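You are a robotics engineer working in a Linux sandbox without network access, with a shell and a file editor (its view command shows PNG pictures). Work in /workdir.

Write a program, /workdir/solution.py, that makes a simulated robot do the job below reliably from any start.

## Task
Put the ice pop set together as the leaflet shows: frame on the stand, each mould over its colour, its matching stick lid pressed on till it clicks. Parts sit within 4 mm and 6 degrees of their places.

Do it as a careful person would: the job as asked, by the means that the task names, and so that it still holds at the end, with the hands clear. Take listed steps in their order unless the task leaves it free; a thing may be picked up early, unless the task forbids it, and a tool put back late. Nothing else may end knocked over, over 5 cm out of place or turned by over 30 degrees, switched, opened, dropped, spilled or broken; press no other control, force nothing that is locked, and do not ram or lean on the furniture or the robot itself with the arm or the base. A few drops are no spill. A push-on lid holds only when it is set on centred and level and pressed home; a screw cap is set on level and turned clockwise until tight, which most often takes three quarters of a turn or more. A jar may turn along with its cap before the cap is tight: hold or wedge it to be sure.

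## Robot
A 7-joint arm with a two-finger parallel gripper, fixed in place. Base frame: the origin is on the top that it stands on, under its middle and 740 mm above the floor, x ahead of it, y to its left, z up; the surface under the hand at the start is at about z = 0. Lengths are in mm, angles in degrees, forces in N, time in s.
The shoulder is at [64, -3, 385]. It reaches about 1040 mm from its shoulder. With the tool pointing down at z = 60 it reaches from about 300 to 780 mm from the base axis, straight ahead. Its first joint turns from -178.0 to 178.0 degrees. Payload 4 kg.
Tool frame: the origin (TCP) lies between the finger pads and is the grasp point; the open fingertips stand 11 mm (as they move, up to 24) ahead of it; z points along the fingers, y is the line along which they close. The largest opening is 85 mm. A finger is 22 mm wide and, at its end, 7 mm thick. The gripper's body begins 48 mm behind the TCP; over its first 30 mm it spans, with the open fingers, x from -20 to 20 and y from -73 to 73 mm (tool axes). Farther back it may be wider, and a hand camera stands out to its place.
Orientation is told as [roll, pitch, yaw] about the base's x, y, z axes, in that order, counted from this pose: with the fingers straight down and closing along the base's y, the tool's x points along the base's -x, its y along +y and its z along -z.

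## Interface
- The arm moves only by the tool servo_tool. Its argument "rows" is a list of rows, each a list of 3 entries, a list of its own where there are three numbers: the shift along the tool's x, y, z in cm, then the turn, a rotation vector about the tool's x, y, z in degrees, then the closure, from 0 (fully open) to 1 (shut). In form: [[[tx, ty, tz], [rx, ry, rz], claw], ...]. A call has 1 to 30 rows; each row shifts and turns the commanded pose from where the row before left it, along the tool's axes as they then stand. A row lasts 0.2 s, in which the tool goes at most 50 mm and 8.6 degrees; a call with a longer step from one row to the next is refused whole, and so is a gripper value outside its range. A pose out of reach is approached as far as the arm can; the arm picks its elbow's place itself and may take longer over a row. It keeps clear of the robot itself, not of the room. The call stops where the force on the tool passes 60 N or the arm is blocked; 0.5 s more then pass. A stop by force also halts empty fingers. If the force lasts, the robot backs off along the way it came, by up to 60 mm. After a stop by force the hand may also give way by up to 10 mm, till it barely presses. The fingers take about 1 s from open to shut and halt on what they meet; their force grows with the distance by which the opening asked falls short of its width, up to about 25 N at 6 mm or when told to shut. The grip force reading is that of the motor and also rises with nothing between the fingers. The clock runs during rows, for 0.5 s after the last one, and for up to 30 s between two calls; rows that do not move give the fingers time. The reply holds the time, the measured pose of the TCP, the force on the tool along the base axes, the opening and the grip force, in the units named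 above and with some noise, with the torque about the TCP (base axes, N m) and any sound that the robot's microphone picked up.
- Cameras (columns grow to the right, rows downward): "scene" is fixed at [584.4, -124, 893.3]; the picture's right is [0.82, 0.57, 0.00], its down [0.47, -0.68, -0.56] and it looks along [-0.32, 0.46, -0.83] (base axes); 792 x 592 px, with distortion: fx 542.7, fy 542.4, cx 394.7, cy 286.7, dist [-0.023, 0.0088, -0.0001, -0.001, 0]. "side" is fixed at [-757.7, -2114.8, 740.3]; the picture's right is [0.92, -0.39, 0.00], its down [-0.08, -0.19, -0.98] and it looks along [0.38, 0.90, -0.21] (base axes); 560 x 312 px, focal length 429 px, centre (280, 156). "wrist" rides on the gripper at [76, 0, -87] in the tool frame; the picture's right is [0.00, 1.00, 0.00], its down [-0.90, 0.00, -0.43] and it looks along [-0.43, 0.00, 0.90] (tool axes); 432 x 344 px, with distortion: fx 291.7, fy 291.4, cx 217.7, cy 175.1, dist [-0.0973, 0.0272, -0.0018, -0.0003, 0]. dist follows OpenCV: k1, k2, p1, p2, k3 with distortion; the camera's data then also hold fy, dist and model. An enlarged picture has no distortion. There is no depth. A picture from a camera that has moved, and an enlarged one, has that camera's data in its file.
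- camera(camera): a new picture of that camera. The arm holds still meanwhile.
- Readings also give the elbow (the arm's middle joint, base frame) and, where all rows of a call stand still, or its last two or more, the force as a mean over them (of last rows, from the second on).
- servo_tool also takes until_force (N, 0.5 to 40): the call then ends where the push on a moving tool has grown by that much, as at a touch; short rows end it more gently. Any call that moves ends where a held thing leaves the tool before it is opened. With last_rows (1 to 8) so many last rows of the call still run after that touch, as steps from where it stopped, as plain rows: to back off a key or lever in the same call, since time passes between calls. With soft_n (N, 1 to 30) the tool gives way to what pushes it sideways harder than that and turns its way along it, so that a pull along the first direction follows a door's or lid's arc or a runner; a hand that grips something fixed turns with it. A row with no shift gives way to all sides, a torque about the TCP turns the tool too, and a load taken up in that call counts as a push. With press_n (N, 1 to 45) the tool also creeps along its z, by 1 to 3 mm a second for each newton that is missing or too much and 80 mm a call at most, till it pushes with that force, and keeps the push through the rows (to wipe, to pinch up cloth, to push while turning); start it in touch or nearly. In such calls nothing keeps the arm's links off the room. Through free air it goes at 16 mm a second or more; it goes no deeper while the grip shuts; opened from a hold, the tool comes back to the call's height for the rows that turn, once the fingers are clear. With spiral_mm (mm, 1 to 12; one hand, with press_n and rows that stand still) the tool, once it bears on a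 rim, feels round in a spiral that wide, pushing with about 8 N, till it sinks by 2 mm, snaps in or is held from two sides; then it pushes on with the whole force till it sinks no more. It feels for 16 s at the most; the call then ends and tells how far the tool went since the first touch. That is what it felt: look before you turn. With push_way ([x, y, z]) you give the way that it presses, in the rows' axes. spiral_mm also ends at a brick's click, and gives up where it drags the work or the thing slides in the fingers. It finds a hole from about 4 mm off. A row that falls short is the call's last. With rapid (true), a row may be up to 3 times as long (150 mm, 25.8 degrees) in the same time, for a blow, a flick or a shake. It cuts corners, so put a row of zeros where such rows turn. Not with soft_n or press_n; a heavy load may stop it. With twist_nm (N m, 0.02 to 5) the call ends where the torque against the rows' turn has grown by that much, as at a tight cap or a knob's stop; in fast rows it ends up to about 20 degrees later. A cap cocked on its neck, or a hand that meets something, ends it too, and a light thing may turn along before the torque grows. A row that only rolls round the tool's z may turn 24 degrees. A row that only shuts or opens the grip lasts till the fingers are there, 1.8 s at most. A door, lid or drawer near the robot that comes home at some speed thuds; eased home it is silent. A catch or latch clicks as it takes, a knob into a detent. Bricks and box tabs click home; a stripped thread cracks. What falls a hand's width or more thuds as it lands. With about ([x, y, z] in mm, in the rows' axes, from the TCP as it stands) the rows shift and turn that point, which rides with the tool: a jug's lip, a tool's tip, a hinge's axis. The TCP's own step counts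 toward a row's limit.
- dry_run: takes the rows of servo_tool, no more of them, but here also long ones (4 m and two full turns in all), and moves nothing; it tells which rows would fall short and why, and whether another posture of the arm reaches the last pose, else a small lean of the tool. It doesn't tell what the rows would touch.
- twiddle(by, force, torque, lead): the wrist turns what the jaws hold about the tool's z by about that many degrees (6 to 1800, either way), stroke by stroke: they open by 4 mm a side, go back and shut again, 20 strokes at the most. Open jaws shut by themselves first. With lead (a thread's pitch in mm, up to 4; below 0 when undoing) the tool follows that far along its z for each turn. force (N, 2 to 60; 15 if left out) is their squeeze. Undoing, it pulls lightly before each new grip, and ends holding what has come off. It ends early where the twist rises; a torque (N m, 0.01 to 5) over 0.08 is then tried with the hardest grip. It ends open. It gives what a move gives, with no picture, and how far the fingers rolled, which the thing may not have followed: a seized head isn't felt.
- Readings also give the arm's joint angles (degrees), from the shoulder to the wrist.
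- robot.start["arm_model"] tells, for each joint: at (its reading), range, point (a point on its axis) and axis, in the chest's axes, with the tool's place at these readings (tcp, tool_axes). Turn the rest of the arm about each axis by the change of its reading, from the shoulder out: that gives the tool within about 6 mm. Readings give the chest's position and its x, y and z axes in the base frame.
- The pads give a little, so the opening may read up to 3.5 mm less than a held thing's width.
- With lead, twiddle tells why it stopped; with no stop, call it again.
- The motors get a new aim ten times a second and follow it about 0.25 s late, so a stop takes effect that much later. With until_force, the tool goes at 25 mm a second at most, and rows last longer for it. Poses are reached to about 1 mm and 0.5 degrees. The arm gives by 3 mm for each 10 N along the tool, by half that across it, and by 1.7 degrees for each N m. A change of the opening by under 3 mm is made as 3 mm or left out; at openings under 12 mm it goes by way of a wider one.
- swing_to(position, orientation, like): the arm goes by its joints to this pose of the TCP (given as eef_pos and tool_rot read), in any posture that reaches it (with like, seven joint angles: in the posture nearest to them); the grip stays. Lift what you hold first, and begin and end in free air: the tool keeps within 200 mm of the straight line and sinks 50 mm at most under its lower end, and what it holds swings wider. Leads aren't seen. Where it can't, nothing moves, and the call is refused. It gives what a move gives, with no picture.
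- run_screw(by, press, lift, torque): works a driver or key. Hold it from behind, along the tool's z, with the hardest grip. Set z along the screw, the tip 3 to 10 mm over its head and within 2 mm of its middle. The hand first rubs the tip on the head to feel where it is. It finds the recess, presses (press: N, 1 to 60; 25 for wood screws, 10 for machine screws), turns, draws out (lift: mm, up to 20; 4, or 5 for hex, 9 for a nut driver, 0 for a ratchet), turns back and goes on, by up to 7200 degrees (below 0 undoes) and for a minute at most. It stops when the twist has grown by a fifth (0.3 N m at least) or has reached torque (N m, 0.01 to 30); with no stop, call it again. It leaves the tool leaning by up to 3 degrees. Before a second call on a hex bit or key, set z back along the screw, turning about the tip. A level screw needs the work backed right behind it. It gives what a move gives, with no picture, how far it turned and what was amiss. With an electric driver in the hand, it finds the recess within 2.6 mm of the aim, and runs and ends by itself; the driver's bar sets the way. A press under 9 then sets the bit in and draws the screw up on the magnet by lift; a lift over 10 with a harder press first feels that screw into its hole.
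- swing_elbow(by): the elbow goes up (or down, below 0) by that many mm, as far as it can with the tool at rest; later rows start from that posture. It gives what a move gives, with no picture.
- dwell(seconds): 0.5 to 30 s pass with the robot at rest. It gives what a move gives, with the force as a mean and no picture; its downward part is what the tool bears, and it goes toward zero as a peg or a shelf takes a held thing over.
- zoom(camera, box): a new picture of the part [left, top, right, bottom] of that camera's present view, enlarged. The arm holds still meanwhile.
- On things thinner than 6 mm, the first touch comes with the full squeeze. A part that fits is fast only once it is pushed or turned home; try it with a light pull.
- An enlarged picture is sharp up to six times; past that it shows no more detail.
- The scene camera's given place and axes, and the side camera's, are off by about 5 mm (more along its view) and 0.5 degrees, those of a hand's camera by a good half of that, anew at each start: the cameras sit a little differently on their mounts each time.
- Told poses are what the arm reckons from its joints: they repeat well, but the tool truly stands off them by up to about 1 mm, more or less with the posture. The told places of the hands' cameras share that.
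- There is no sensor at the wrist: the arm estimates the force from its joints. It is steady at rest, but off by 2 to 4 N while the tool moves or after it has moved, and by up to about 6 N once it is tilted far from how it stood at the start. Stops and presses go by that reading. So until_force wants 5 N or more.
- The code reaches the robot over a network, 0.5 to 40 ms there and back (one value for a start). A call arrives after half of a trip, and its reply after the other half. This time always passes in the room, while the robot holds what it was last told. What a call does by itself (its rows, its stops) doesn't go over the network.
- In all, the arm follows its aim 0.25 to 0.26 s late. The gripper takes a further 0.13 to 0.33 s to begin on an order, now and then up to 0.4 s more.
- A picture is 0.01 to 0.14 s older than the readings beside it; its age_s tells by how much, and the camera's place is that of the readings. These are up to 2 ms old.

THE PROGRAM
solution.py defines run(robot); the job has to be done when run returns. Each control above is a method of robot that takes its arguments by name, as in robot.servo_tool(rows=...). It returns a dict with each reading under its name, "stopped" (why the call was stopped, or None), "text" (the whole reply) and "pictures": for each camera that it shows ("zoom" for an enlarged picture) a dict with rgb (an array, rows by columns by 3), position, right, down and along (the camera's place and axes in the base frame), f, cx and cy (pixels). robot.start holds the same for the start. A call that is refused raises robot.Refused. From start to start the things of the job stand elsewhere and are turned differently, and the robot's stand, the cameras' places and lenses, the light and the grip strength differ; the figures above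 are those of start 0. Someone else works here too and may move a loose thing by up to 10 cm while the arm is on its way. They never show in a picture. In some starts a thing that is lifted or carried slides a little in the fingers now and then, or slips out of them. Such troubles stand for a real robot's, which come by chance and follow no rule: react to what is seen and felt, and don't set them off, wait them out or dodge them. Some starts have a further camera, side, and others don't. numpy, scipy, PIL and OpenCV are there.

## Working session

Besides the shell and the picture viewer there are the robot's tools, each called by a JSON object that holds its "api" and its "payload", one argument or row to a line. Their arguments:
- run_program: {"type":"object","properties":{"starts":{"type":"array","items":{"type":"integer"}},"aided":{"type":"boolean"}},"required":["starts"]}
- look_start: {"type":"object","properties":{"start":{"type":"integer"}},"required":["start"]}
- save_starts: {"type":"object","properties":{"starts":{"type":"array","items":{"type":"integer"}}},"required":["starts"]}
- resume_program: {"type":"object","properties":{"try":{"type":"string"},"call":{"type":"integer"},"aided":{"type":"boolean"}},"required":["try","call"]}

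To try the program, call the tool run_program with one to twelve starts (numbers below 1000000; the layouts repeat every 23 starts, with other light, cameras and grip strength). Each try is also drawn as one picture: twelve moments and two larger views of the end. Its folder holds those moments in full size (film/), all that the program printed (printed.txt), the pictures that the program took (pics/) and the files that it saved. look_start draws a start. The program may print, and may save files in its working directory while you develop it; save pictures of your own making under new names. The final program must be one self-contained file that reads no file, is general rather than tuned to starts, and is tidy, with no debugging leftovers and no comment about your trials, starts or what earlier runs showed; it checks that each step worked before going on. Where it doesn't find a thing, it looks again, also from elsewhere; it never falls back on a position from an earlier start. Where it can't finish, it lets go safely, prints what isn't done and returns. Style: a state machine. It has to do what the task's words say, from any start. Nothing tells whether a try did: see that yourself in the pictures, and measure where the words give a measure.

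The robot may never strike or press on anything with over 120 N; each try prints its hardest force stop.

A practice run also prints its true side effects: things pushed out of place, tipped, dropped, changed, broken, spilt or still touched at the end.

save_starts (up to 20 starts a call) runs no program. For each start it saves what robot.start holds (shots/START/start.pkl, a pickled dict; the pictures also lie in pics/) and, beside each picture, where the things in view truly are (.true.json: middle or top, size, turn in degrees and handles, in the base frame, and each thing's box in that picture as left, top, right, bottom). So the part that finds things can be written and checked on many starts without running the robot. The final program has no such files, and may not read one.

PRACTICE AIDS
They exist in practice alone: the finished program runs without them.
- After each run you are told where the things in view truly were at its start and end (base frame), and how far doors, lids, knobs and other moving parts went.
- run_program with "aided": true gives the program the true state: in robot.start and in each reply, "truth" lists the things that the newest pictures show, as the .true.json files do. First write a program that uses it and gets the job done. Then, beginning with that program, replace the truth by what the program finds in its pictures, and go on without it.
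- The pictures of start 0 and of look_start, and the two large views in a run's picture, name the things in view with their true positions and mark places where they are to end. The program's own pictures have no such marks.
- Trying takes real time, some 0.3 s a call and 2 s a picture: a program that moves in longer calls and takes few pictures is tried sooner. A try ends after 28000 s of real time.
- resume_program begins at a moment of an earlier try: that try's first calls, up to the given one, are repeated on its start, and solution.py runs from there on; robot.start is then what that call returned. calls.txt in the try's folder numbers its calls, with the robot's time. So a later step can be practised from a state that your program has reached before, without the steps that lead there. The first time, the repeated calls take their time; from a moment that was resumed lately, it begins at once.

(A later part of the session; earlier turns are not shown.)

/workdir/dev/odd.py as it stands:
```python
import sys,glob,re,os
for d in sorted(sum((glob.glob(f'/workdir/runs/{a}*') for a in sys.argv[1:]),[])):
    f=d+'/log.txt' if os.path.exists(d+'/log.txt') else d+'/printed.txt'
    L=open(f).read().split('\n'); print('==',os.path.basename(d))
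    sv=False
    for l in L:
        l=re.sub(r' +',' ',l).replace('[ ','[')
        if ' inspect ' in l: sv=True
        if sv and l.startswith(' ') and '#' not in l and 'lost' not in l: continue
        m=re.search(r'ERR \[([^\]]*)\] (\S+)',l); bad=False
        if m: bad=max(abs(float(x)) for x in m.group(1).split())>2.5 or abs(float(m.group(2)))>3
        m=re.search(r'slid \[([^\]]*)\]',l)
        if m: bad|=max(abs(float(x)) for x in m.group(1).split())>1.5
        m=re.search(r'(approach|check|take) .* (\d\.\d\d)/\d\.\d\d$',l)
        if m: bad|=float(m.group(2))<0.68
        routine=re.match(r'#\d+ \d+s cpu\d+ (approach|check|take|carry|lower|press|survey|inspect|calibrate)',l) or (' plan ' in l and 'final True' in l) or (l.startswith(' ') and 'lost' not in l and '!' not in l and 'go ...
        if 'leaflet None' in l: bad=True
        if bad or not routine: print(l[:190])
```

```bash
cd /workdir; cat src/30_arm.py src/40_world.py
```

```text
# ------------------------------------------------------------------------ the hand and the arm

SHOULDER = np.array([60.0, 0.0, 385.0])
UPPER_ARM, FOREARM, HAND_LENGTH = 421.0, 314.0, 309.5
WIDEST = 85.3


class Setback(Exception):
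    """A step did not work; the state machine recovers and tries anew."""


def fingertip(width):
    """How far the fingertips stand ahead of the TCP."""
    return math.sqrt(57 ** 2 - (width / 2 - 5) ** 2) - 32.4


def finger_boxes(width):
    """The fingers and the palm at an opening, in the tool's axes."""
    tip, inner = fingertip(width), width / 2
    knee, root = np.array([0, inner + 26, tip - 52]), np.array([0, 63, -88])
    link = pose(rotation_of((heading((knee - root)[1:]), 0, 0)), root)
    finger = [Box((-11, inner, tip - 38), (11, inner + 7, tip)),
              Box((-7.5, inner + 7, tip - 42), (7.5, inner + 14, tip - 6.5)),
              Box((-19, inner, tip - 60), (19, inner + 32, tip - 40)),
              Box((-14, -6, -6), (14, np.linalg.norm(knee - root), 6), link)]
    return finger + [box.moved(turn(z=180)) for box in finger] + [Box((-20, -36, -85), (20, 36, -48))]


@functools.cache
def hand_skin(width):
    """Points that cover the whole hand with its camera, in the tool's axes."""
    body = [Box((-38, -42, -140), (38, 42, -80)), Box((-40, -40, -HAND_LENGTH - 40), (40, 40, -140)),
            Box((-54, -15, -122), (-32, 15, -82)), Box((66, -14, -115), (100, 14, -80)),
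            Box((35, -48, -175), (80, 48, -125))]
    return np.vstack([box.skin(7.5 if box.half.min() < 5 else 13) for box in finger_boxes(width)]
                     + [box.skin(20) for box in body])


def posture(T):
    """A tool pose in the arm's terms: the wrist's azimuth and radius, the TCP's height, the tool's
    lean about two level axes, and its spin, which is zero with the camera on the far side."""
    wrist = T[:3, 3] - HAND_LENGTH * T[:3, 2] - SHOULDER
    rotation = rotation_of((0, 0, -heading(wrist))) @ T[:3, :3]
    lean = unit(np.cross(-UP, rotation[:, 2])) * angle_between(-UP, rotation[:, 2])
    spin = heading(rotation_of(-lean) @ rotation[:, 0])
    return np.array([heading(wrist), math.hypot(*wrist[:2]), T[2, 3], lean[0], lean[1], spin])


def pose_of(azimuth, radius, height, lean_x, lean_y, spin):
    """The tool pose that belongs to a posture."""
    T = turn(z=azimuth) @ turn(lean_x, lean_y) @ turn(z=spin + 180) @ pose(TOOL_DOWN)
    T[:3, 3] = SHOULDER + radius * towards(azimuth) + HAND_LENGTH * T[:3, 2]
    T[2, 3] = height
    return T


def strain(T):
    """How awkward a tool pose is for the arm; infinite where it is out of reach."""
    line = T[:3, 3] - HAND_LENGTH * T[:3, 2] - SHOULDER
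    span = np.linalg.norm(line)
    if not 250 < span < 727 or math.hypot(*line[:2]) < 170 or abs(heading(line)) > 110:
        return math.inf
    along = (UPPER_ARM ** 2 - FOREARM ** 2 + span ** 2) / (2 * span)
    elbow = unit(line) * along + unit(UP - line * line[2] / span ** 2) * math.sqrt(UPPER_ARM ** 2 - along ** 2)
    spin = abs(posture(T)[5])
    if angle_between(line - elbow, T[:3, 2]) > 108 or spin > 135:
        return math.inf
    return 0.4 * max(0, span - 695) + 0.3 * max(0, 270 - span) + 0.02 * spin + 0.3 * max(0, spin - 100)


def lifted(T, rise):
    return shift(z=rise) @ T


def glide(A, B, step, turn_step=7.5):
    """Poses on a straight line from A to B."""
    distance, angle = gap(A, B)
    count = max(1, math.ceil(distance / step), math.ceil(angle / turn_step))
    way, spin = B[:3, 3] - A[:3, 3], vector_of(A[:3, :3].T @ B[:3, :3])
    return [pose(A[:3, :3] @ rotation_of(spin * k / count), A[:3, 3] + way * k / count) for k in range(1, count + 1)]


def swing(A, B, step=40.0, turn_step=7.5):
    """Poses from A to B on which the wrist goes round the shoulder and does not wind up."""
    start, end = posture(A), posture(B)
    count = 4
    while True:
        poses = [pose_of(*(start + (end - start) * k / count)) for k in range(count + 1)]
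        longest = np.max([np.divide(gap(a, b), (step, turn_step)) for a, b in itertools.pairwise(poses)])
        if longest <= 1:
            return poses[1:]
        count = math.ceil(count * longest)


class Arm:
    """The robot's motions. aim is the commanded pose and T the measured one."""

    def __init__(self, robot):
        self.robot, self.claw, self.heard = robot, 0.0, ""
        self.read(robot.start)
        self.aim = self.T

    def read(self, reply):
        rotation = Rotation.from_euler("xyz", reply["tool_rot"], degrees=True).as_matrix()
        self.T = pose(rotation @ TOOL_DOWN, reply["eef_pos"])
        self.width, self.joints = reply["grip_width"], reply["joint angles"]
        self.force = np.array(reply.get("mean force", reply["force"]), float)
        self.heard += str(reply.get("heard", ""))
        self.reply = reply

    def send(self, poses, **options):
        """Go through the poses; tells whether the motion was stopped on the way."""
        for first in range(0, len(poses), 30):
            rows = []
            for T in poses[first:first + 30]:
                step, self.aim = inverse(self.aim) @ T, T
                rows.append([(step[:3, 3] / 10).tolist(), vector_of(step[:3, :3]).tolist(), self.claw])
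            self.read(self.robot.servo_tool(rows=rows, **options))
            if self.reply["stopped"]:
                self.aim = self.T
                return True
        return False

    def move(self, poses):
        """A motion through free air."""
        trust = 0.7 if gap(self.aim, poses[-1])[0] > 100 else 0.3
        stopped = self.send(poses)
        if not stopped and not self.has_arrived():
            stopped = self.send([self.aim] * 3)
        if stopped or not self.has_arrived():
            self.aim = self.T
            raise Setback((self.reply["stopped"] or "the arm did not get to its pose").split(";")[0])
        drift = vector_of(self.aim[:3, :3].T @ self.T[:3, :3])
        self.aim = pose(self.aim[:3, :3] @ rotation_of(0.25 * drift),
                        self.aim[:3, 3] + trust * (self.T[:3, 3] - self.aim[:3, 3]))

    def has_arrived(self):
        return np.less(gap(self.aim, self.T), (4, 2)).all()

    def feel_down(self, target, slack):
        """Go down to a pose until a touch; tells whether the tool came within slack of its height.

        The force reading may deceive, so an early touch counts only if the tool stops there twice.
        """
        touch = math.inf
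        while self.send(glide(self.aim, target, 5.0), until_force=7) and self.T[2, 3] - target[2, 3] > slack:
            if self.T[2, 3] > touch - 1.5 or "left the tool" in self.reply["stopped"]:
                return False
            touch = self.T[2, 3]
        return True

    def feel_around(self, force, radius):
        """Bear down and feel round for a hole."""
        way = (self.aim[:3, :3].T @ -UP).tolist()
        self.send([self.aim] * 2, press_n=force, spiral_mm=radius, push_way=way)
        self.aim = self.T

    def open(self, width):
        self.claw = float(np.clip(1 - width / WIDEST, 0, 1))
        if abs(self.width - width) > 2:
            self.send([self.aim])

    def close(self):
        self.claw = 1.0
        self.send([self.aim])

    def screens(self):
        return [box.moved(self.T) for box in finger_boxes(self.width)]


# ------------------------------------------------------------------------------ what is where

BOARD_TOP = 14.0
STAND_TOP = 22.0
HOLDER_TOP = 72.0       # of the block in which the lids stand
HIGHEST_PART = 118.0    # of a loose part that is not yet on the stand
TABLE_AND_ROBOT = [Box((-2000, -2000, -50), (2000, 2000, 0)), Box((-130, -190, 0), (135, 190, 105)),
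                   Box((-10, -70, 0), (130, 70, 450))]
EXACT = (4, 4, 0.3, 0.2, 0.2, 4)        # spreads for a fit: a part that can only slide and turn
LOOSE = (8, 8, 8, 10, 10, 10)           # a part that may lie in any way


class Part:
    """A loose part. T is its pose, or None while it has to be looked for; last is where it last was."""

    def __init__(self, shape, colour=None):
        self.shape, self.colour = shape, colour
        self.name = f"{colour} {shape.name}" if colour else shape.name
        self.T = self.last = None
        self.done = self.clicked = False
        self.setbacks, self.failed_picks = 0, []

    def lose(self):
        if self.T is not None:
            self.T, self.last = None, self.T

    def boxes(self):
        return [] if self.T is None else [box.moved(self.T) for box in self.shape.boxes]

    def middle(self):
        return apply(self.last if self.T is None else self.T, self.shape.centre)


class World:
    """The table with the board, its fittings, the stand and the parts.

    The board's pose has its origin on the table, x towards the leaflet and y towards the moulds.
    """

    def __init__(self):
        self.stand = self.stand_pose = self.board = self.leaflet = None
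        self.fittings = []
        self.frame = Part(FRAME)
        self.moulds = {colour: Part(MOULD, colour) for colour in STEP_ORDER}
        self.lids = {colour: Part(LID, colour) for colour in STEP_ORDER}
        self.parts = [self.frame, *self.moulds.values(), *self.lids.values()]

    def lay_out(self):
        """The board and what is fixed to it, from the stand, whose orange patch is on the leaflet's side."""
        across = self.stand_pose[:3, 1] * np.sign(self.stand.slots["orange"][1])
        self.board = shift(*self.stand_pose[:2, 3]) @ turn(z=heading(across)) @ shift(x=75)
        blocks = [((-180, -410, 0), (180, 410, BOARD_TOP)), ((-92, -362, 0), (132, -193, HOLDER_TOP))]
        blocks += [((45, y - 5, 0), (165, y + 5, 22)) for y in (-34, 34)]
        blocks += [((x - 17, y - 27, 0), (x + 17, y + 27, 32)) for x in (-55, 20, 95) for y in (235, 320)]
        self.fittings = [Box(low, high, self.board) for low, high in blocks]

    def floor(self, point):
        x, y, _ = np.abs(apply(inverse(self.board), point))
        return BOARD_TOP if x < 180 and y < 410 else 0.0

    def obstacles(self, *without):
        boxes = TABLE_AND_ROBOT + self.fittings
        if self.stand is not None:
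            boxes += [box.moved(self.stand_pose) for box in (Stand.plate, *Stand.posts, *Stand.pins)]
        if self.leaflet is not None:
            boxes += [box.moved(self.leaflet) for box in LEAFLET.boxes]
        elif self.board is not None:
            boxes += [box.moved(self.board @ shift(x=195, y=y)) for box in LEAFLET.boxes for y in (-100, 100)]
        return boxes + [box for part in self.parts if part not in without for box in part.boxes()]

    def patch(self, colour):
        x, y = self.stand.slots[colour]
        return Box((x - 26, y - 16, -1), (x + 26, y + 16, 0), self.stand_pose)

    def kin(self, part):
        """Blocks for the other things of a part's colour."""
        if part.colour is None:
            return []
        others = [other for other in self.parts if other.colour == part.colour and other is not part]
        return [self.patch(part.colour)] + [box for other in others for box in other.boxes()]

    def stain(self, part, view):
        known = [box.corners() for box in self.kin(part)]
        if self.leaflet is not None:
            known.append(apply(self.leaflet, LEAFLET.corners))
        return Stain(view, part.colour, known)

    def base(self, part):
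        """The part that receives a part."""
        return {FRAME: None, MOULD: self.frame, LID: self.moulds.get(part.colour)}[part.shape]

    def goal(self, part):
        """A part's place, on the part that receives it."""
        if part is self.frame:
            return self.stand_pose @ shift(z=FRAME_SEAT)
        if part.shape is LID:
            return self.moulds[part.colour].T @ shift(z=MOULD_HEIGHT)
        T = nearest_twin(levelled(self.frame.T), self.stand_pose) @ shift(*self.stand.slots[part.colour])
        T[2, 3] = self.stand_pose[2, 3]
        return T

    def fit(self, part, guess, views, spread, reach=6.0, axes=None):
        centre = apply(guess, part.shape.centre)
        facing = [view for view in views if view.inside(view.project(centre), -10)] or views[:1]
        screens = [box for box in self.obstacles(part) if box.distance(centre) < 220]
        return Fit(part.shape, guess, facing, part.colour, spread, reach, axes, screens, self.kin(part))

    def levels(self, shape, T):
        """The heights at which a part's lowest point may rest."""
        if shape is LID and T[2, 2] > 0.9:
            return [HOLDER_TOP + 8 - STICK_LENGTH]
        frame_top = STAND_TOP + FRAME_SEAT
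        return [self.floor(T[:3, 3]), STAND_TOP, frame_top - 6 if shape is FRAME else frame_top]

    def settle(self, part, fit, views):
        """The fit made exact where the part rests in a steady attitude, as it must unless something props it."""
        shape, centre = part.shape, apply(fit.T, part.shape.centre)
        ups = [fit.T[:3, :3] @ (rest @ twin)[2, :3] for rest in shape.rests for twin in (np.eye(4), turn(z=180))]
        up = max(ups, key=lambda up: up[2])
        tilt = angle_between(up, UP)
        T = shift(*centre) @ turn(*unit(np.cross(up, UP)) * tilt) @ shift(*-centre) @ fit.T
        lowest = apply(T, np.vstack(shape.pieces) if part.colour else shape.skin)[:, 2].min()
        level = min(self.levels(shape, T), key=lambda z: abs(z - lowest))
        if tilt > 14 or abs(level - lowest) > 7:
            return fit
        props = [box for box in self.obstacles(part) if box.corners()[:, 2].max() > level + 3]
        propped = tilt > 4 and clearance(apply(fit.T, shape.skin), props) < 3
        settled = self.fit(part, lifted(T, level - lowest), views, EXACT, 5)
        return settled if settled.points > (0.92 if propped else 0.6) * fit.points else fit

    def recognise(self, part, views, anyhow=False):
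        """Find a part in views from different sides; anyhow allows for any attitude."""
        if part is self.frame:
            guesses = [T for z in ((28, 66, 46) if anyhow else (28,)) for T in frame_guesses(views[0], z, self.board[:3, 3])]
            fits = [self.fit(part, T, views, LOOSE, 12) for T in guesses]
            fits = [self.fit(part, fit.T, views, LOOSE) for fit in sorted(fits, key=lambda fit: -fit.points)[:3]]
        else:
            attitudes = [turn(z=yaw) @ rest for rest in part.shape.rests
                         for yaw in range(0, 180 if abs(rest[2, 2]) > 0.9 else 360, 15)]
            if anyhow:
                attitudes += [pose(R) for R in Rotation.random(700, rng=0).as_matrix()]
            stains = [self.stain(part, view) for view in views]
            guesses = [T for centre in meeting_points(stains) for T in silhouette_guesses(part.shape, stains, centre, attitudes)]
            fits = [self.fit(part, T, views, LOOSE, 8) for T in guesses + ([] if part.last is None else [part.last])]
            if fits and part.shape is MOULD:
                T = max(fits, key=merit).T
                fits = [self.fit(part, guess, views, LOOSE, 4) for guess in (T, T @ shift(z=MOULD_HEIGHT) @ turn(x=180))]
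        best = max(fits, key=merit, default=None)
        if best is not None and best.support > 0.62 and best.seen > 0.4:
            part.T = self.settle(part, best, views).T
        return part.T is not None

    def covered(self, part):
        """A mould under its lid hardly shows; the lid's pose vouches for it."""
        return part.shape is MOULD and self.lids[part.colour].done

    def notice_changes(self, view, held=None):
        """Give up the pose of each coloured part that a view should show but does not."""
        for part in self.parts:
            if part.colour and part.T is not None and part is not held and not self.covered(part):
                box = part.shape.boxes[0]
                points = Box(-0.6 * box.half, 0.6 * box.half, part.T @ box.T).skin(8)
                shown = view.shows(points, self.obstacles(part))
                pale = shown.mean() > 0.5 and view.sample(view.masks[part.colour], view.project(points[shown])).mean() < 0.4
                if pale and self.fit(part, part.T, [view], EXACT).support < 0.6:
                    part.lose()
```

```bash
cd /workdir; cat src/50_plan.py
```

```text
# ------------------------------------------------------------------------------------ planning

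HOVER = 45.0            # the hand stops this far above a grip to look again
RELEASE_GAP = 9         # by this much the jaws open to let go
OVERSHOOT = 6.0         # how far below its target a part is lowered if it touches nothing


@dataclasses.dataclass(eq=False)
class Grip:
    """T is the tool's pose in the part's axes; firm grips are fit for the last step of a part."""
    T: np.ndarray
    width: int
    cost: float
    firm: bool


@dataclasses.dataclass
class Move:
    """One carry: take with the tool at pick, jaws first at opening; set the part down at target."""
    grip: Grip
    pick: np.ndarray
    opening: int
    target: np.ndarray
    final: bool
    cost: float


@functools.cache
def grips(shape):
    """All grips on a shape, with the tool leaning about the line along which the jaws close."""
    found = []
    leans = (0, 8, 16, 24, 32, 40, 50, 60, 75, 90, 105, 120, 135, 145, 160, 180) if shape is not FRAME else (0, 8, 16)
    for (width, cost, hold), lean, depth in itertools.product(shape.holds, leans, (11.5, 9, 6.5, 4, 1.5)):
        for side, flip in itertools.product({lean, -lean}, (0, 180)):
            T = hold @ turn(z=flip) @ turn(y=side) @ pose(TOOL_DOWN) @ shift(z=depth - fingertip(width))
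            if min(clearance(apply(T, hand_skin(width + 6)), shape.boxes, 2),
                   clearance(apply(inverse(T), shape.skin), finger_boxes(width + 6), 2)) > 1.2:
                firm = cost < 15 and lean <= 32 and depth > 5
                found.append(Grip(T, width, cost + 0.6 * min(lean, 60) + 0.1 * lean + 2.5 * (11.5 - depth), firm))
    return sorted(found, key=lambda grip: grip.cost)


def route(A, B, skin, obstacles, margin=14.0):
    """The lowest way from A to B, as three legs (up, across, down), or None."""
    heights = sorted((A[2, 3], B[2, 3]))
    for height in [heights[0], *np.arange(heights[0] + 16, heights[1], 24), *np.arange(heights[1], 520, 16)]:
        top_a, top_b = (lifted(T, max(0.0, height - T[2, 3])) for T in (A, B))
        if min(clearance(apply(T, skin), obstacles, margin) for T in (top_a, top_b)) < margin:
            continue
        way = swing(top_a, top_b, 16, 4)
        spans = [np.linalg.norm(T[:3, 3] - HAND_LENGTH * T[:3, 2] - SHOULDER) for T in [top_a, *way]]
        if max(spans) > 731:
            return None
        if min(spans) > 246 and clearance(np.vstack([apply(T, skin) for T in way]), obstacles, margin) >= margin:
            legs = [(A, top_a, glide), (top_a, top_b, swing), (top_b, B, glide)]
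            return [path(start, end, 40) for start, end, path in legs if max(gap(start, end)) > 0.05]
    return None


def loaded_skin(shape, grip_pose, width):
    return np.vstack([hand_skin(width), apply(inverse(grip_pose), shape.skin)])


class Planner:
    """Finds the next carry for one part."""

    def __init__(self, world, part):
        self.world, self.part = world, part
        self.obstacles = world.obstacles(part)
        self.loose = [box for other in world.parts if other is not part and other.colour for box in other.boxes()]
        self.goal = world.goal(part)

    def effort(self, T, width, opening, rise):
        """The cost of coming down from rise to T and working the jaws there; infinite if it cannot be done."""
        if T[2, 2] > -0.25 or abs(T[2, 1]) > 0.6:
            return math.inf
        cost = strain(T) + strain(lifted(T, rise)) + 0.5 * max(0.0, angle_between(T[:3, 2], -UP) - 50)
        if cost == math.inf:
            return cost
        points = np.vstack([apply(T, hand_skin(width))]
                           + [apply(lifted(T, z), hand_skin(opening)) for z in (0, 12, 28, 50, rise)])
        if clearance(points, self.obstacles, 2) < 1.5:
            return math.inf
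        return cost + 3 * (8 - clearance(points, self.loose, 8))

    def picks(self, P, skews):
        """The ways to take the part at P: cost, grip, tool pose and opening. With a skew, closing turns the part."""
        found = []
        for grip, skew in itertools.product(grips(self.part.shape), skews):
            if len(found) >= 60:
                break
            T = P @ grip.T
            touch = apply(T, (0, 0, 15))
            T = shift(*touch) @ turn(z=skew) @ shift(*-touch) @ T
            for spare, penalty in ((22, 0), (14, 5), (9, 14)) if skew == 0 else ((36, abs(skew)),):
                opening = min(84, grip.width + spare)
                cost = self.effort(T, grip.width, opening, 90)
                if cost < math.inf:
                    penalty += 40 * sum(np.less(gap(T, failed), (15, 20)).all() for failed in self.part.failed_picks)
                    found.append((cost + grip.cost + penalty, grip, T, opening))
                    break
        return found

    def best(self, picks, targets, final, promising=lambda target: True):
        """The cheapest move with one of the picks to one of the targets, which come with their costs."""
        best = None
        rise = self.part.shape.entry + 25
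        for (cost, grip, pick, opening), (extra, target) in sorted(itertools.product(picks, targets),
                                                                   key=lambda pair: pair[0][0] + pair[1][0]):
            if best is not None and cost + extra > best.cost - 8:
                break
            place = target @ grip.T
            cost += extra + self.effort(place, grip.width, grip.width + RELEASE_GAP, rise)
            if cost < (math.inf if best is None else best.cost) and promising(target):
                skin = loaded_skin(self.part.shape, grip.T, grip.width)
                if route(pick, lifted(place, rise - 12), skin, self.obstacles):
                    best = Move(grip, pick, opening, target, final, cost)
        return best

    def spots(self):
        """Free places on the board, with their costs."""
        board, found = self.world.board, []
        things = [box for box in self.obstacles if box.corners()[:, 2].max() > BOARD_TOP + 1]
        for x, y in itertools.product(range(-135, 136, 15), range(-360, 361, 15)):
            point = apply(board, (x, y, BOARD_TOP))
            room = clearance(point[None] + (0, 0, 6), things, 75)
            if room > 38:
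                away = abs(np.linalg.norm(point[:2] - SHOULDER[:2]) - 500)
                found.append((75 - room + 0.04 * away + 0.02 * np.linalg.norm(point - self.part.middle()), point))
        distinct = []
        for cost, point in sorted(found, key=lambda spot: spot[0]):
            if all(np.linalg.norm(point - other) > 50 for _, other in distinct):
                distinct.append((cost, point))
        return distinct[:5]

    def set_downs(self, rest):
        """Poses in which the part can be left on the board in a steady attitude, with their costs."""
        shape, found = self.part.shape, []
        corners = apply(rest, np.vstack(shape.pieces))
        base = shift(*-(corners.min(axis=0) + corners.max(axis=0))[:2] / 2, -corners[:, 2].min()) @ rest
        for (cost, point), yaw in itertools.product(self.spots, range(0, 360, 30)):
            T = shift(*point) @ turn(z=yaw + heading(self.world.board[:3, 0])) @ base
            if clearance(apply(lifted(T, 6), shape.skin), self.obstacles, 5) > 3:
                found.append((cost, T))
        return found

    def onwards(self, picks):
        """A move to the part's place or, failing that, one that stands it upright for a firm grip."""
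        twins = [(0, self.goal), (0, self.goal @ turn(z=180))]
        move = self.best([pick for pick in picks if pick[1].firm], twins, True)
        if move is None and self.part.shape is MOULD:
            move = self.best(picks, self.set_downs(np.eye(4)), False, self.finishable)
        if move is None and self.part.shape is LID:
            move = self.best(picks, [(0, lifted(T, 7 + OVERSHOOT)) for _, T in twins], False)
        return move

    def finishable(self, P):
        return any(self.effort(P @ grip.T, grip.width, grip.width + 22, 90) < 15
                   for grip in grips(self.part.shape) if grip.cost == 0)

    def laid_down(self, picks):
        """A move that lays the part on its side where it can be taken onwards."""
        lying = [target for rest in self.part.shape.rests if abs(rest[2, 2]) < 0.9 for target in self.set_downs(rest)]
        outlooks = {}

        def outlook(P):
            if id(P) not in outlooks:
                following = self.onwards(self.picks(P, (0,)))
                outlooks[id(P)] = math.inf if following is None else following.cost
            return outlooks[id(P)]

        return (self.best(picks, lying, False, lambda P: len(outlooks) < 12 and outlook(P) < 100)
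                or self.best(picks, lying, False, lambda P: outlook(P) < math.inf))

    def next_move(self):
        picks = self.picks(self.part.T, (0,))
        return self.onwards(picks) or self.laid_down(picks or self.picks(self.part.T, (-12, 12, -24, 24)))
```

```bash
cd /workdir; cat src/60_job.py
```

```text
# --------------------------------------------------------------------------- the state machine

MOST_SETBACKS = 12      # for one part
SNAP_LIMIT = 52.0       # the hardest press on a lid
IN_JAWS = (2, 0.3, 4, 0.3, 2, 0.3)      # spreads for a held part, in the tool's axes
SLID_IN_JAWS = (6, 0.3, 6, 0.3, 8, 0.3)


class Job:
    """Each state is a method that returns the next one; a Setback leads to recover."""

    def __init__(self, robot):
        self.robot, self.arm, self.world = robot, Arm(robot), World()
        self.cameras = {"wrist": Camera(), "scene": Camera()}
        self.eye = inverse(self.arm.T) @ told_place(robot.start["pictures"]["wrist"])
        self.first_views = [self.view_of(robot.start, name) for name in self.cameras]
        self.part = self.move = self.origin = None
        self.held = self.held_bias = None       # the held part's pose in the tool's axes
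        self.tries = self.inspections = self.setbacks = 0

    def run(self):
        state = self.unwind
        while state is not None:
            try:
                state = state()
            except (Setback, self.robot.Refused) as setback:
                print(f"{state.__name__}: {setback}")
                self.setbacks += 1
                state = self.recover if self.setbacks < 80 else None
        left = [part.name for part in self.world.parts if not part.done or part.T is None]
        print("Not done: " + ", ".join(left) if left else "The ice pop set is put together.")

    # ---- looking and travelling

    def view_of(self, reply, camera):
        """The hand camera's place is reckoned from the tool's, so that what it sees agrees with the fingers."""
        picture = reply["pictures"][camera]
        told = self.arm.T @ self.eye if camera == "wrist" else told_place(picture)
        return View(picture, self.cameras[camera], told, self.arm.screens())

    def look(self, camera="wrist"):
        view = self.view_of(self.robot.camera(camera=camera), camera)
        if self.held is not None:
            self.part.T = self.arm.T @ self.held
        if camera == "wrist" and self.world.board is not None:
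            self.world.notice_changes(view, None if self.held is None else self.part)
        return view

    def airspace(self):
        """What the empty hand keeps clear of: all that is known, and wherever a part could have been put."""
        return self.world.obstacles() + [Box((-2000, -2000, 0), (2000, 2000, HIGHEST_PART))]

    def travel(self, target):
        if self.held is None:
            opening = round(max(self.arm.width, WIDEST * (1 - self.arm.claw)))
            legs = route(self.arm.aim, target, hand_skin(opening), self.airspace())
        else:
            skin = loaded_skin(self.part.shape, inverse(self.held), self.move.grip.width)
            legs = route(self.arm.aim, target, skin, self.world.obstacles(self.part))
        if legs is None:
            raise Setback("there is no free way")
        for leg in legs:
            self.arm.move(leg)

    def aimed(self, point, distance, lean, spin):
        """A tool pose from which the hand camera sees a point well above the fingers."""
        T = pose_of(heading(point - SHOULDER), 0, 0, *lean, spin)
        T[:3, 3] = point - T[:3, :3] @ apply(self.eye, distance * unit(np.array([0, -0.14, 1])))
        return T

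    def is_free(self, T):
        return strain(T) < math.inf and clearance(apply(T, hand_skin(85)), self.airspace()) > 15

    def look_around(self, point, distance, count, part=None):
        """Views of a point from different sides."""
        leans = [(0, 0)] + [tilt * towards(a)[:2] for tilt in (20, 40, 58) for a in range(0, 360, 45)]
        poses = [self.aimed(point, distance, lean, spin) for lean in leans for spin in range(-100, 101, 40)]
        around = point + Box((-15, -15, 0), (15, 15, 30)).corners()
        screens = [box for box in self.world.obstacles(part) if 8 < box.distance(point) < 300]
        options = []
        for T in poses:
            eye = (T @ self.eye)[:3, 3]
            slant = angle_between(eye - point, UP)
            if slant < 60 and strain(T) < math.inf:
                options.append((strain(T) + 0.4 * max(slant, 15) + 60 * hidden_by(screens, eye, around).mean(), T, eye))
        views = []

        def cost(option):
            alike = sum(max(0, 36 - angle_between(option[2] - point, view.eye - point)) for view in views)
            return option[0] + 3 * alike + 0.08 * gap(option[1], self.arm.aim)[1]

        self.arm.claw = 0.0
        for _ in range(count):
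            T = next((T for _, T, _ in sorted(options, key=cost) if self.is_free(T)), None)
            if T is not None:
                self.travel(T)
                views.append(self.look())
        return views

    def sweep(self, part):
        """Wide views: of where the part last was, from the scene camera, then of all the table."""
        if part.last is not None:
            yield from self.look_around(part.middle() * (1, 1, 0) + (0, 0, 50), 380, 1, part)
        yield self.look("scene")
        for x, y in ((0, 0), (0, 300), (0, -300), (200, 450), (-220, 400), (0, 550), (-250, 100), (220, -350)):
            yield from self.look_around(apply(self.world.board, (x, y, 30)), 480, 1, part)
        yield self.look("scene")

    def hints(self, part, view):
        """Places at which a view suggests a part."""
        if part is self.world.frame:
            fits = [self.world.fit(part, T, [view], LOOSE, 12)
                    for z in (28, 60) for T in frame_guesses(view, z, self.world.board[:3, 3])[:3]]
            best = max(fits, key=lambda fit: fit.points)
            return [best.T[:3, 3]] if best.support > 0.35 else []
        spots = [(view.on_level(pixel, 45), area) for pixel, area in self.world.stain(part, view).blobs]
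        return [point for point, area in spots if point is not None and 250 < area / view.scale(point) ** 2 < 7000
                and (np.abs(apply(inverse(self.world.board), point)[:2]) < (420, 650)).all()][:2]

    def search(self, part):
        tried = []
        for view in self.sweep(part):
            for hint in self.hints(part, view):
                if sum(np.linalg.norm(hint - other) < 50 for other in tried) < 2:
                    tried.append(hint)
                    views = self.look_around(hint, 330 if part is self.world.frame else 250, 3, part)
                    if len(views) > 1 and any(self.world.recognise(part, views, anyhow) for anyhow in (False, True)):
                        return True
        return False

    # ---- getting to know the table

    def unwind(self):
        """Rise, and roll the wrist back towards the middle of its range."""
        arm, spin = self.arm, posture(self.arm.aim)[5]
        if abs(spin) > 120 and spin * arm.joints[6] < 0:
            spin -= math.copysign(360, spin)
        risen = lifted(arm.aim, max(0.0, 340 - arm.aim[2, 3]))
        unwound = pose(rotation_of((0, 0, np.clip(spin, -90, 90) - spin)) @ risen[:3, :3], risen[:3, 3])
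        arm.move(glide(arm.aim, risen, 40) + glide(risen, unwound, 40))
        return self.find_stand

    def find_stand(self):
        world, views = self.world, self.first_views
        for azimuth in (35, 0, 70, -35, -70, None):
            for view in views:
                T, slots = find_stand(view, STAND_TOP)
                if T is not None:
                    world.stand, world.stand_pose = Stand(slots), T
                    world.lay_out()
                    return self.calibrate
            if azimuth is not None:
                self.arm.move(swing(self.arm.aim, pose_of(azimuth, 370, 380, 0, 0, 0)))
                views = [self.look(name) for name in self.cameras]
        return None

    def calibrate(self):
        """Views of the stand with the hand turned and leant tell where the hand camera truly sits."""
        world, views = self.world, []
        for lean, spin in (((0, 0), 80), ((28, 8), 20), ((0, 8), -70), ((-28, 8), -10)):
            poses = (self.aimed(world.stand_pose[:3, 3], distance, lean, spin) for distance in (260, 300, 350))
            T = next(filter(self.is_free, poses), None)
            if T is not None:
                self.travel(T)
                views.append(self.look())
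        sightings = [(T, slots) for T, slots in (find_stand(view, STAND_TOP) for view in views) if T is not None]
        if sightings:
            world.stand_pose, world.stand = sightings[0][0], Stand(sightings[0][1])
        T, support = calibrate(self.cameras["wrist"], world.stand, world.stand_pose, views)
        if len(views) < 3 or support < 0.6:
            self.cameras["wrist"].mount = np.eye(4)
            raise Setback("the stand's patches were not made out")
        world.stand_pose = T
        world.lay_out()
        return self.survey

    def survey(self):
        world, views = self.world, []
        for x, y, distance, count in ((40, -230, 380, 2), (105, 0, 330, 2), (-40, 290, 400, 2), (130, 330, 420, 2)):
            views += self.look_around(apply(world.board, (x, y, 45)), distance, count)
        leaflet = find_leaflet(views, world.board @ shift(x=208))
        world.leaflet = leaflet.T if leaflet.support > 0.4 else None
        for part in (world.frame, *world.lids.values(), *world.moulds.values()):
            world.recognise(part, views[2:4] if part is world.frame else views)
        return self.choose

    # ---- one part after the other

    def choose(self):
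        """Find what is lost, then take up the first part that is not in its place."""
        world = self.world
        for part in world.parts:
            if part.T is None and part.setbacks < MOST_SETBACKS:
                self.part = part
                part.setbacks += 0.25 if self.search(part) else MOST_SETBACKS / 2
                part.done = part.done and self.in_place(part)
                return self.choose
        for part in world.parts:
            base = world.base(part)
            if not part.done and part.setbacks < MOST_SETBACKS and (base is None or base.done):
                self.part = part
                return self.plan
        return self.inspect

    def in_place(self, part, distance=3.0, angle=4.0):
        world = self.world
        base = world.base(part)
        if part.T is None or (base is not None and base.T is None):
            return False
        if part.shape is LID:
            if not part.clicked:
                return False
            distance, angle = 8.0, 10.0
        goal = nearest_twin(world.goal(part), part.T)
        centre = shift(*part.shape.centre)
        off, turned = gap(goal @ centre, part.T @ centre)
        return off < distance and turned < angle

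    def plan(self):
        part = self.part
        if self.in_place(part):
            part.done = True
            return self.choose
        self.move = Planner(self.world, part).next_move()
        if self.move is None:
            part.setbacks += 2
            raise Setback(f"no way to move the {part.name} was found")
        return self.approach

    def approach(self):
        """Come over the part and make sure that it is still there."""
        part, move = self.part, self.move
        self.arm.claw = 1 - move.opening / WIDEST
        self.travel(lifted(move.pick, HOVER))
        view = self.look()
        if any(other.T is None and other.setbacks < MOST_SETBACKS for other in self.world.parts):
            return self.choose
        fit = self.world.fit(part, part.T, [view], EXACT)
        if fit.support < 0.5:
            raise Setback(f"the {part.name} is not where it was")
        distance, angle = gap(fit.T, part.T)
        move.pick, part.T = fit.T @ inverse(part.T) @ move.pick, fit.T
        if distance > 4 or angle > 5:
            part.setbacks += 0.25
            return self.choose
        return self.take

    def take(self):
        arm, part, move = self.arm, self.part, self.move
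        arm.open(move.opening)
        arm.move(glide(arm.aim, lifted(move.pick, HOVER - 10), 10))
        if not arm.feel_down(move.pick, 3):
            raise Setback(f"the fingers met something on the way to the {part.name}")
        error = inverse(arm.T) @ move.pick
        arm.close()
        if not max(move.grip.width - 4.5, 1.2) < arm.width < move.grip.width + 2.5:
            raise Setback(f"the jaws did not close on the {part.name}")
        self.origin, self.tries = part.T, 0
        self.held = shift(error[0, 3], 0, error[2, 3]) @ turn(y=vector_of(error[:3, :3])[1]) @ inverse(move.grip.T)
        fit = self.fit_in_hand(self.look(), self.held, IN_JAWS)
        bias = inverse(fit.T) @ arm.T @ self.held
        plausible = fit.support > 0.75 and np.less(gap(fit.T, arm.T @ self.held), (4, 2)).all()
        self.held_bias = bias if plausible else np.eye(4)
        return self.carry

    def fit_in_hand(self, view, held, spread):
        return self.world.fit(self.part, self.arm.T @ held, [view], spread, 6, self.arm.T[:3, :3])

    def sight_held(self, view):
        """Bring up to date the held part's pose, for it may have slid or turned between the pads."""
        fit = self.fit_in_hand(view, self.held, IN_JAWS)
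        if fit.support < 0.7 or not self.move.grip.firm:
            pinch = shift(z=fingertip(self.arm.width) - 8)
            guesses = [shift(z=z) @ pinch @ turn(y=angle) @ inverse(pinch) @ self.held
                       for z in (-8, 0, 8) for angle in range(-60, 61, 15)]
            slid = max((self.fit_in_hand(view, guess, SLID_IN_JAWS) for guess in guesses), key=merit)
            if slid.support > 0.88 and slid.points > 1.6 * fit.points:
                fit = slid
        if fit.support > 0.5:
            self.held = inverse(self.arm.T) @ fit.T @ self.held_bias
        self.part.T = self.arm.T @ self.held

    def seat(self):
        """The tool's pose with the held part at its target."""
        return self.move.target @ inverse(self.held)

    def carry(self):
        """Bring the part over its target, and look at both."""
        part, rise = self.part, self.part.shape.entry + 12
        self.travel(lifted(self.seat(), rise))
        view = self.look()
        before = self.seat()
        self.sight_held(view)
        if self.move.final:
            self.sight_target(view)
        width = self.move.grip.width
        if gap(before, self.seat())[1] > 6 and Planner(self.world, part).effort(self.seat(), width, width, rise) == math.inf:
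            raise Setback(f"the {part.name} has turned in the jaws")
        self.arm.move(glide(self.arm.aim, lifted(self.seat(), rise - 4), 10))
        return self.lower

    def sight_target(self, view):
        """Bring up to date the pose of what receives the held part."""
        world, part = self.world, self.part
        if part is not world.frame:
            fit = world.fit(world.frame, world.frame.T, [view], EXACT, 4)
            if fit.support > 0.6:
                world.frame.T = fit.T
        self.move.target = nearest_twin(world.goal(part), self.move.target)

    def lower(self):
        arm, part, seat, final = self.arm, self.part, self.seat(), self.move.final
        slack = {FRAME: 4.5, MOULD: 14, LID: 5.5}[part.shape] if final else 25
        bottom, arm.heard = lifted(seat, -OVERSHOOT), ""
        down = arm.feel_down(bottom, slack + OVERSHOOT)
        if final and not down and self.holds():
            arm.feel_around(9, 4)
            down = arm.T[2, 3] < seat[2, 3] + 1
            down = down or arm.feel_down(lifted(arm.aim, bottom[2, 3] - arm.aim[2, 3]), slack + OVERSHOOT)
        if not self.holds():
            raise Setback(f"the {part.name} slipped out")
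        if not down and "snap" not in arm.heard:
            raise Setback(f"the {part.name} did not go down to its place")
        return self.press if final and part.shape is LID else self.release

    def holds(self):
        return self.held is not None and self.arm.width > max(self.move.grip.width - 6, 1.2)

    def press(self):
        """Press the lid in small steps until it clicks, keeping the yielding arm on its line."""
        arm = self.arm
        line, start, free = arm.T[:3, 3].copy(), arm.aim, min(arm.force[2], 3.0)
        while "snap" not in arm.heard and arm.force[2] - free < SNAP_LIMIT and arm.aim[2, 3] > line[2] - 36:
            if arm.send([shift(*0.7 * (line - arm.T[:3, 3])[:2], -2.5) @ arm.aim]):
                break
        eased = lifted(start, arm.T[2, 3] + 0.5 - start[2, 3])
        arm.send(glide(arm.aim, eased, 8))
        return self.release

    def release(self):
        arm, part, move = self.arm, self.part, self.move
        part.T, part.clicked, self.held = move.target, "snap" in arm.heard, None
        part.setbacks += 0.5
        arm.open(move.grip.width + RELEASE_GAP)
        arm.move(glide(arm.aim, lifted(arm.aim, HOVER + 5), 25))
        if part.shape is LID and not move.final:
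            part.lose()
            return self.choose
        return self.check

    def check(self):
        """See where the part has come to rest."""
        part = self.part
        view = self.look()
        fit = None if part.T is None else self.world.fit(part, part.T, [view], EXACT)
        if fit is None or fit.support < 0.5:
            raise Setback(f"the {part.name} is not as it was set down")
        part.T = fit.T
        return self.choose

    def recover(self):
        """After a setback: go on with what is still held; else let go, rise and look anew."""
        arm, part = self.arm, self.part
        if part is not None:
            part.setbacks += 1
        if self.holds():
            self.tries += 1
            if self.tries < 5:
                arm.move(glide(arm.aim, lifted(arm.aim, 12), 10))
                return self.carry if self.tries == 1 else self.replan
            arm.feel_down(lifted(arm.aim, -arm.aim[2, 3]), 0)
        if self.held is not None:
            part.T, self.held = arm.T @ self.held, None
        elif self.move is not None and gap(arm.T, self.move.pick)[0] < HOVER - 5:
            part.failed_picks.append(self.move.pick)
        if arm.claw == 1:
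            arm.open(arm.width + RELEASE_GAP)
        if arm.aim[2, 3] < 170:
            arm.move(glide(arm.aim, lifted(arm.aim, min(70, 180 - arm.aim[2, 3])), 25))
        if part is None:
            return self.unwind if self.setbacks < 4 else None
        part.lose()
        return self.choose

    def replan(self):
        """The held part will not go to its target: leave it where it can be taken anew."""
        move, planner = self.move, Planner(self.world, self.part)
        picks = [(0, Grip(inverse(self.held), move.grip.width, 0, False), self.arm.aim, move.opening)]
        self.move = ((self.tries == 2 and planner.onwards(picks)) or planner.laid_down(picks)
                     or dataclasses.replace(move, target=self.origin, final=False))
        return self.carry

    def inspect(self):
        """A last look at the whole set."""
        world = self.world
        self.inspections += 1
        views = self.look_around(apply(world.stand_pose, (0, 0, 70)), 320, 3)
        doubtful = False
        for part in world.parts:
            if part.done and part.T is not None and not world.covered(part):
                fit = world.fit(part, part.T, views, (3, 3, 3, 2, 2, 3), 4)
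                if fit.support > 0.45:
                    part.T = fit.T
                if fit.support <= 0.45 or not self.in_place(part, 4, 6):
                    part.lose()
            doubtful |= part.done and part.T is None
        return self.choose if doubtful and self.inspections < 3 else self.withdraw

    def withdraw(self):
        self.travel(pose_of(heading(self.world.stand_pose[:3, 3] - SHOULDER), 420, 330, 0, 0, 0))


def run(robot):
    Job(robot).run()
```

```bash
cd /workdir; ls runs | tail -30 | tr '\n' ' '; ls runs/012_start7; head -20 runs/012_start7/calls.txt; cat dev/drops.sh; cat dev/t4.py; cat dev/lib.py
```

```text
010_start12 010_start13 010_start18 010_start19 010_start2 010_start21 010_start4 010_start5 010_start7 011_start101 011_start13 011_start14 011_start15 011_start16 011_start17 011_start20 011_start202 011_start22 011_start3 011_start303 011_start6 012_start12 012_start16 012_start2 012_start3 012_start4 012_start5 012_start6 012_start7 013_start6 calls.txt
film
film.png
log.txt
pics
printed.txt
solution.py
views.pkl
1 2.6 s servo_tool
2 4.7 s servo_tool
3 4.8 s camera
4 7.1 s servo_tool
5 7.2 s camera
6 10.7 s servo_tool
7 10.7 s camera
8 13.1 s servo_tool
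9 13.1 s camera
10 16.4 s servo_tool
11 16.5 s camera
12 19.1 s servo_tool
13 19.1 s camera
14 21.5 s servo_tool
15 21.6 s camera
16 24.2 s servo_tool
17 24.2 s camera
18 26.6 s servo_tool
19 26.6 s camera
20 28.5 s servo_tool
#!/bin/sh
# condensed log from the first drop on
for d in "$@"; do python /workdir/dev/odd.py $d | awk '/INJECTED|left the tool/{f=1} f||/==/' | grep -v "'thud'} " | sed -E 's/ cpu[0-9]+//; s/( [01]\.[0-9]{2}\/[01]\.[0-9]{2}){3}$//; s/out of reach, approached as far as the arm can//; s/; the commanded pose is now the measured one//; s/^(#[0-9]+) [0-9]+s/\1/' | cut -c1-150 | head -${N:-60}; done
src=open('/workdir/dev/t2.py').read().split("if __name__")[0]; exec(src)
kind,seed,N=sys.argv[1],int(sys.argv[2]),int(sys.argv[3]); rng=np.random.default_rng(seed); bad=0
for n in range(N):
    i=int(rng.integers(23)); w=true_world(i); k=int(rng.integers(6))+(1 if kind=='m' else 7)
    for p in w.parts[:k]: p.T=w.goal(p)
    p=w.parts[k]; a,b=p.T[:3,3].copy(),w.goal(p)[:3,3]
    while True:
        xy=a+(b-a)*rng.random()+rng.normal(0,45,3)
        rest=p.shape.rests[1 if kind=='l' else rng.choice([1,1,1,2,0])]
        T=shift(*xy[:2])@turn(z=rng.random()*360)@rest@shift(*-p.shape.centre)
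        obs=w.obstacles(p); ok=False
        for z in (0,14,66,72):
            U=lifted(T,z-apply(T,np.vstack(p.shape.pieces))[:,2].min())
            if clearance(apply(lifted(U,1.5),p.shape.skin),obs,2)>0 and clearance(apply(U,p.shape.centre)[None]*(1,1,0)+(0,0,z),obs,2)<.5: ok=True;break
        if ok: break
    p.T=U; out=f"{i} {p.name} at {np.round(apply(inverse(w.board),p.middle()))} axis {heading((inverse(w.board)@U)[:3,2]):.0f}/{angle_between(U[:3,2],UP):.0f}:"
    for s in range(4):
        t=time.time(); m=Planner(w,p).next_move()
        if m is None: out+=f' NONE {time.time()-t:.0f}s'; bad+=1; break
        g=m.grip; out+=f" w{g.width} h{g.T[2,3]:.0f} lean{angle_between(g.T[:3,2],-UP):.0f} tilt{angle_between(m.pick[:3,2],-UP):.0f} o{m.opening} c{m.cost:.0f} {time.time()-t:.0f}s |"
        p.T=m.target
        if m.final or (kind=='l' and m.target[2,2]>.9): break
    print(out,flush=True)
print('bad',bad,'of',N)
import glob,pickle,json,sys,time
for f in sorted(glob.glob('/workdir/src/*.py')): exec(compile(open(f).read(),f,'exec'))
def load_start(i): return pickle.load(open(f'/workdir/shots/{i}/start.pkl','rb'))
def truth_of(i):
    T={}
    for c in('scene','wrist','side'):
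        for t in json.load(open(f'/workdir/shots/{i}/pics/000_{c}.true.json'))['things']: T[t['name']]=t
    f=T['white frame']; a=math.radians(f['yaw']+90)
    T.setdefault('steel stand',dict(centre=[f['centre'][0]-180*math.cos(a),f['centre'][1]-180*math.sin(a),43],yaw=f['yaw']))
    return T
def overlay(view,items,sc=3,pad=25,size=None):
    im=cv2.resize(np.clip(view.rgb[...,::-1],0,255).astype(np.uint8),None,fx=sc,fy=sc,interpolation=cv2.INTER_CUBIC); allp=[]
    for shape,T in items:
        for P,_,_,tint in shape.outlines(apply(inverse(T),view.eye),1.5,'x'):
            if not len(P): continue
            u=(view.project(apply(T,P))+.5)*sc-.5; allp.append(u)
            for q in u: cv2.circle(im,(int(round(q[0]*8)),int(round(q[1]*8))),6,(255,255,0) if tint else (255,0,255),-1,cv2.LINE_AA,3)
    if pad is not None and allp:
        u=np.vstack(allp); lo=np.maximum(u.min(0)-pad,0).astype(int); hi=(u.max(0)+pad).astype(int); im=im[lo[1]:hi[1],lo[0]:hi[0]]
    return im
def tile(ims,cols,fn,cell=None):
    ims=[i for i in ims if i.size]
    if cell: ims=[cv2.resize(i,None,fx=min(cell/i.shape[0],cell/i.shape[1]),fy=min(cell/i.shape[0],cell/i.shape[1]),interpolation=cv2.INTER_AREA) for i in ims]
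    h=max(i.shape[0] for i in ims); w=max(i.shape[1] for i in ims); t=[]
    for i in ims:
        c=np.zeros((h,w,3),np.uint8); c[:i.shape[0],:i.shape[1]]=i; t.append(c)
    while len(t)%cols: t.append(np.zeros_like(t[0]))
    cv2.imwrite(fn,np.vstack([np.hstack(t[k:k+cols]) for k in range(0,len(t),cols)]))
def show(T): return f'{np.round(T[:3,3],1)} yaw {heading(T[:3,0]):.1f} axis {np.round(T[:3,2],3)}'
def load_run(d): return {v['call']:v for v in pickle.load(open(f'/workdir/runs/{d}/views.pkl','rb'))}
def revive(r):
    cam=Camera(); cam.mount=r['mount']; v=View.__new__(View); v.camera=cam
    v.screens=[b.moved(r['tool']) for b in finger_boxes(r['width'])]; v.rgb=r['rgb'].astype(np.float32); v.size=np.array(v.rgb.shape[1::-1])
    v.told,v.focal,v.middle,v.dist=r['told'],r['focal'],r['middle'],r['dist']; v.masks=v.colour_masks(); return v
def world_of(r):
    w=World(); w.stand=Stand(r['slots']); w.stand_pose=r['stand']; w.lay_out(); w.leaflet=r['leaflet']
    for p in w.parts: p.T,p.last=r['parts'][p.name]
    return w,{p.name:p for p in w.parts}
def draw_fit(w,p,T,v,sc=4,pad=40,reach=1.5):
    im=cv2.resize(np.clip(v.rgb[...,::-1],0,255).astype(np.uint8),None,fx=sc,fy=sc,interpolation=cv2.INTER_CUBIC); allp=[]
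    screens=w.obstacles(p)
    def dot(q,c,r=10): cv2.circle(im,(int(round(((q[0]+.5)*sc-.5)*8)),int(round(((q[1]+.5)*sc-.5)*8))),r,c,-1,cv2.LINE_AA,3)
    for P,_,_,tint in p.shape.outlines(apply(inverse(T),v.eye),2,'x'):
        if not len(P): continue
        W=apply(T,P); u=v.project(W); sh=v.shows(W,screens); allp.append(u*sc)
        for q,s in zip(u,sh): dot(q,(255,255,0) if s else (0,0,0),8)
    m=Match(v,p.shape,T,p.colour,reach,screens,w.kin(p))
    for q in m.edges: dot(q,(255,0,255),12)
    u=np.vstack(allp); lo=np.maximum(u.min(0)-pad,0).astype(int); hi=(u.max(0)+pad).astype(int)
    return im[lo[1]:hi[1],lo[0]:hi[0]]
```

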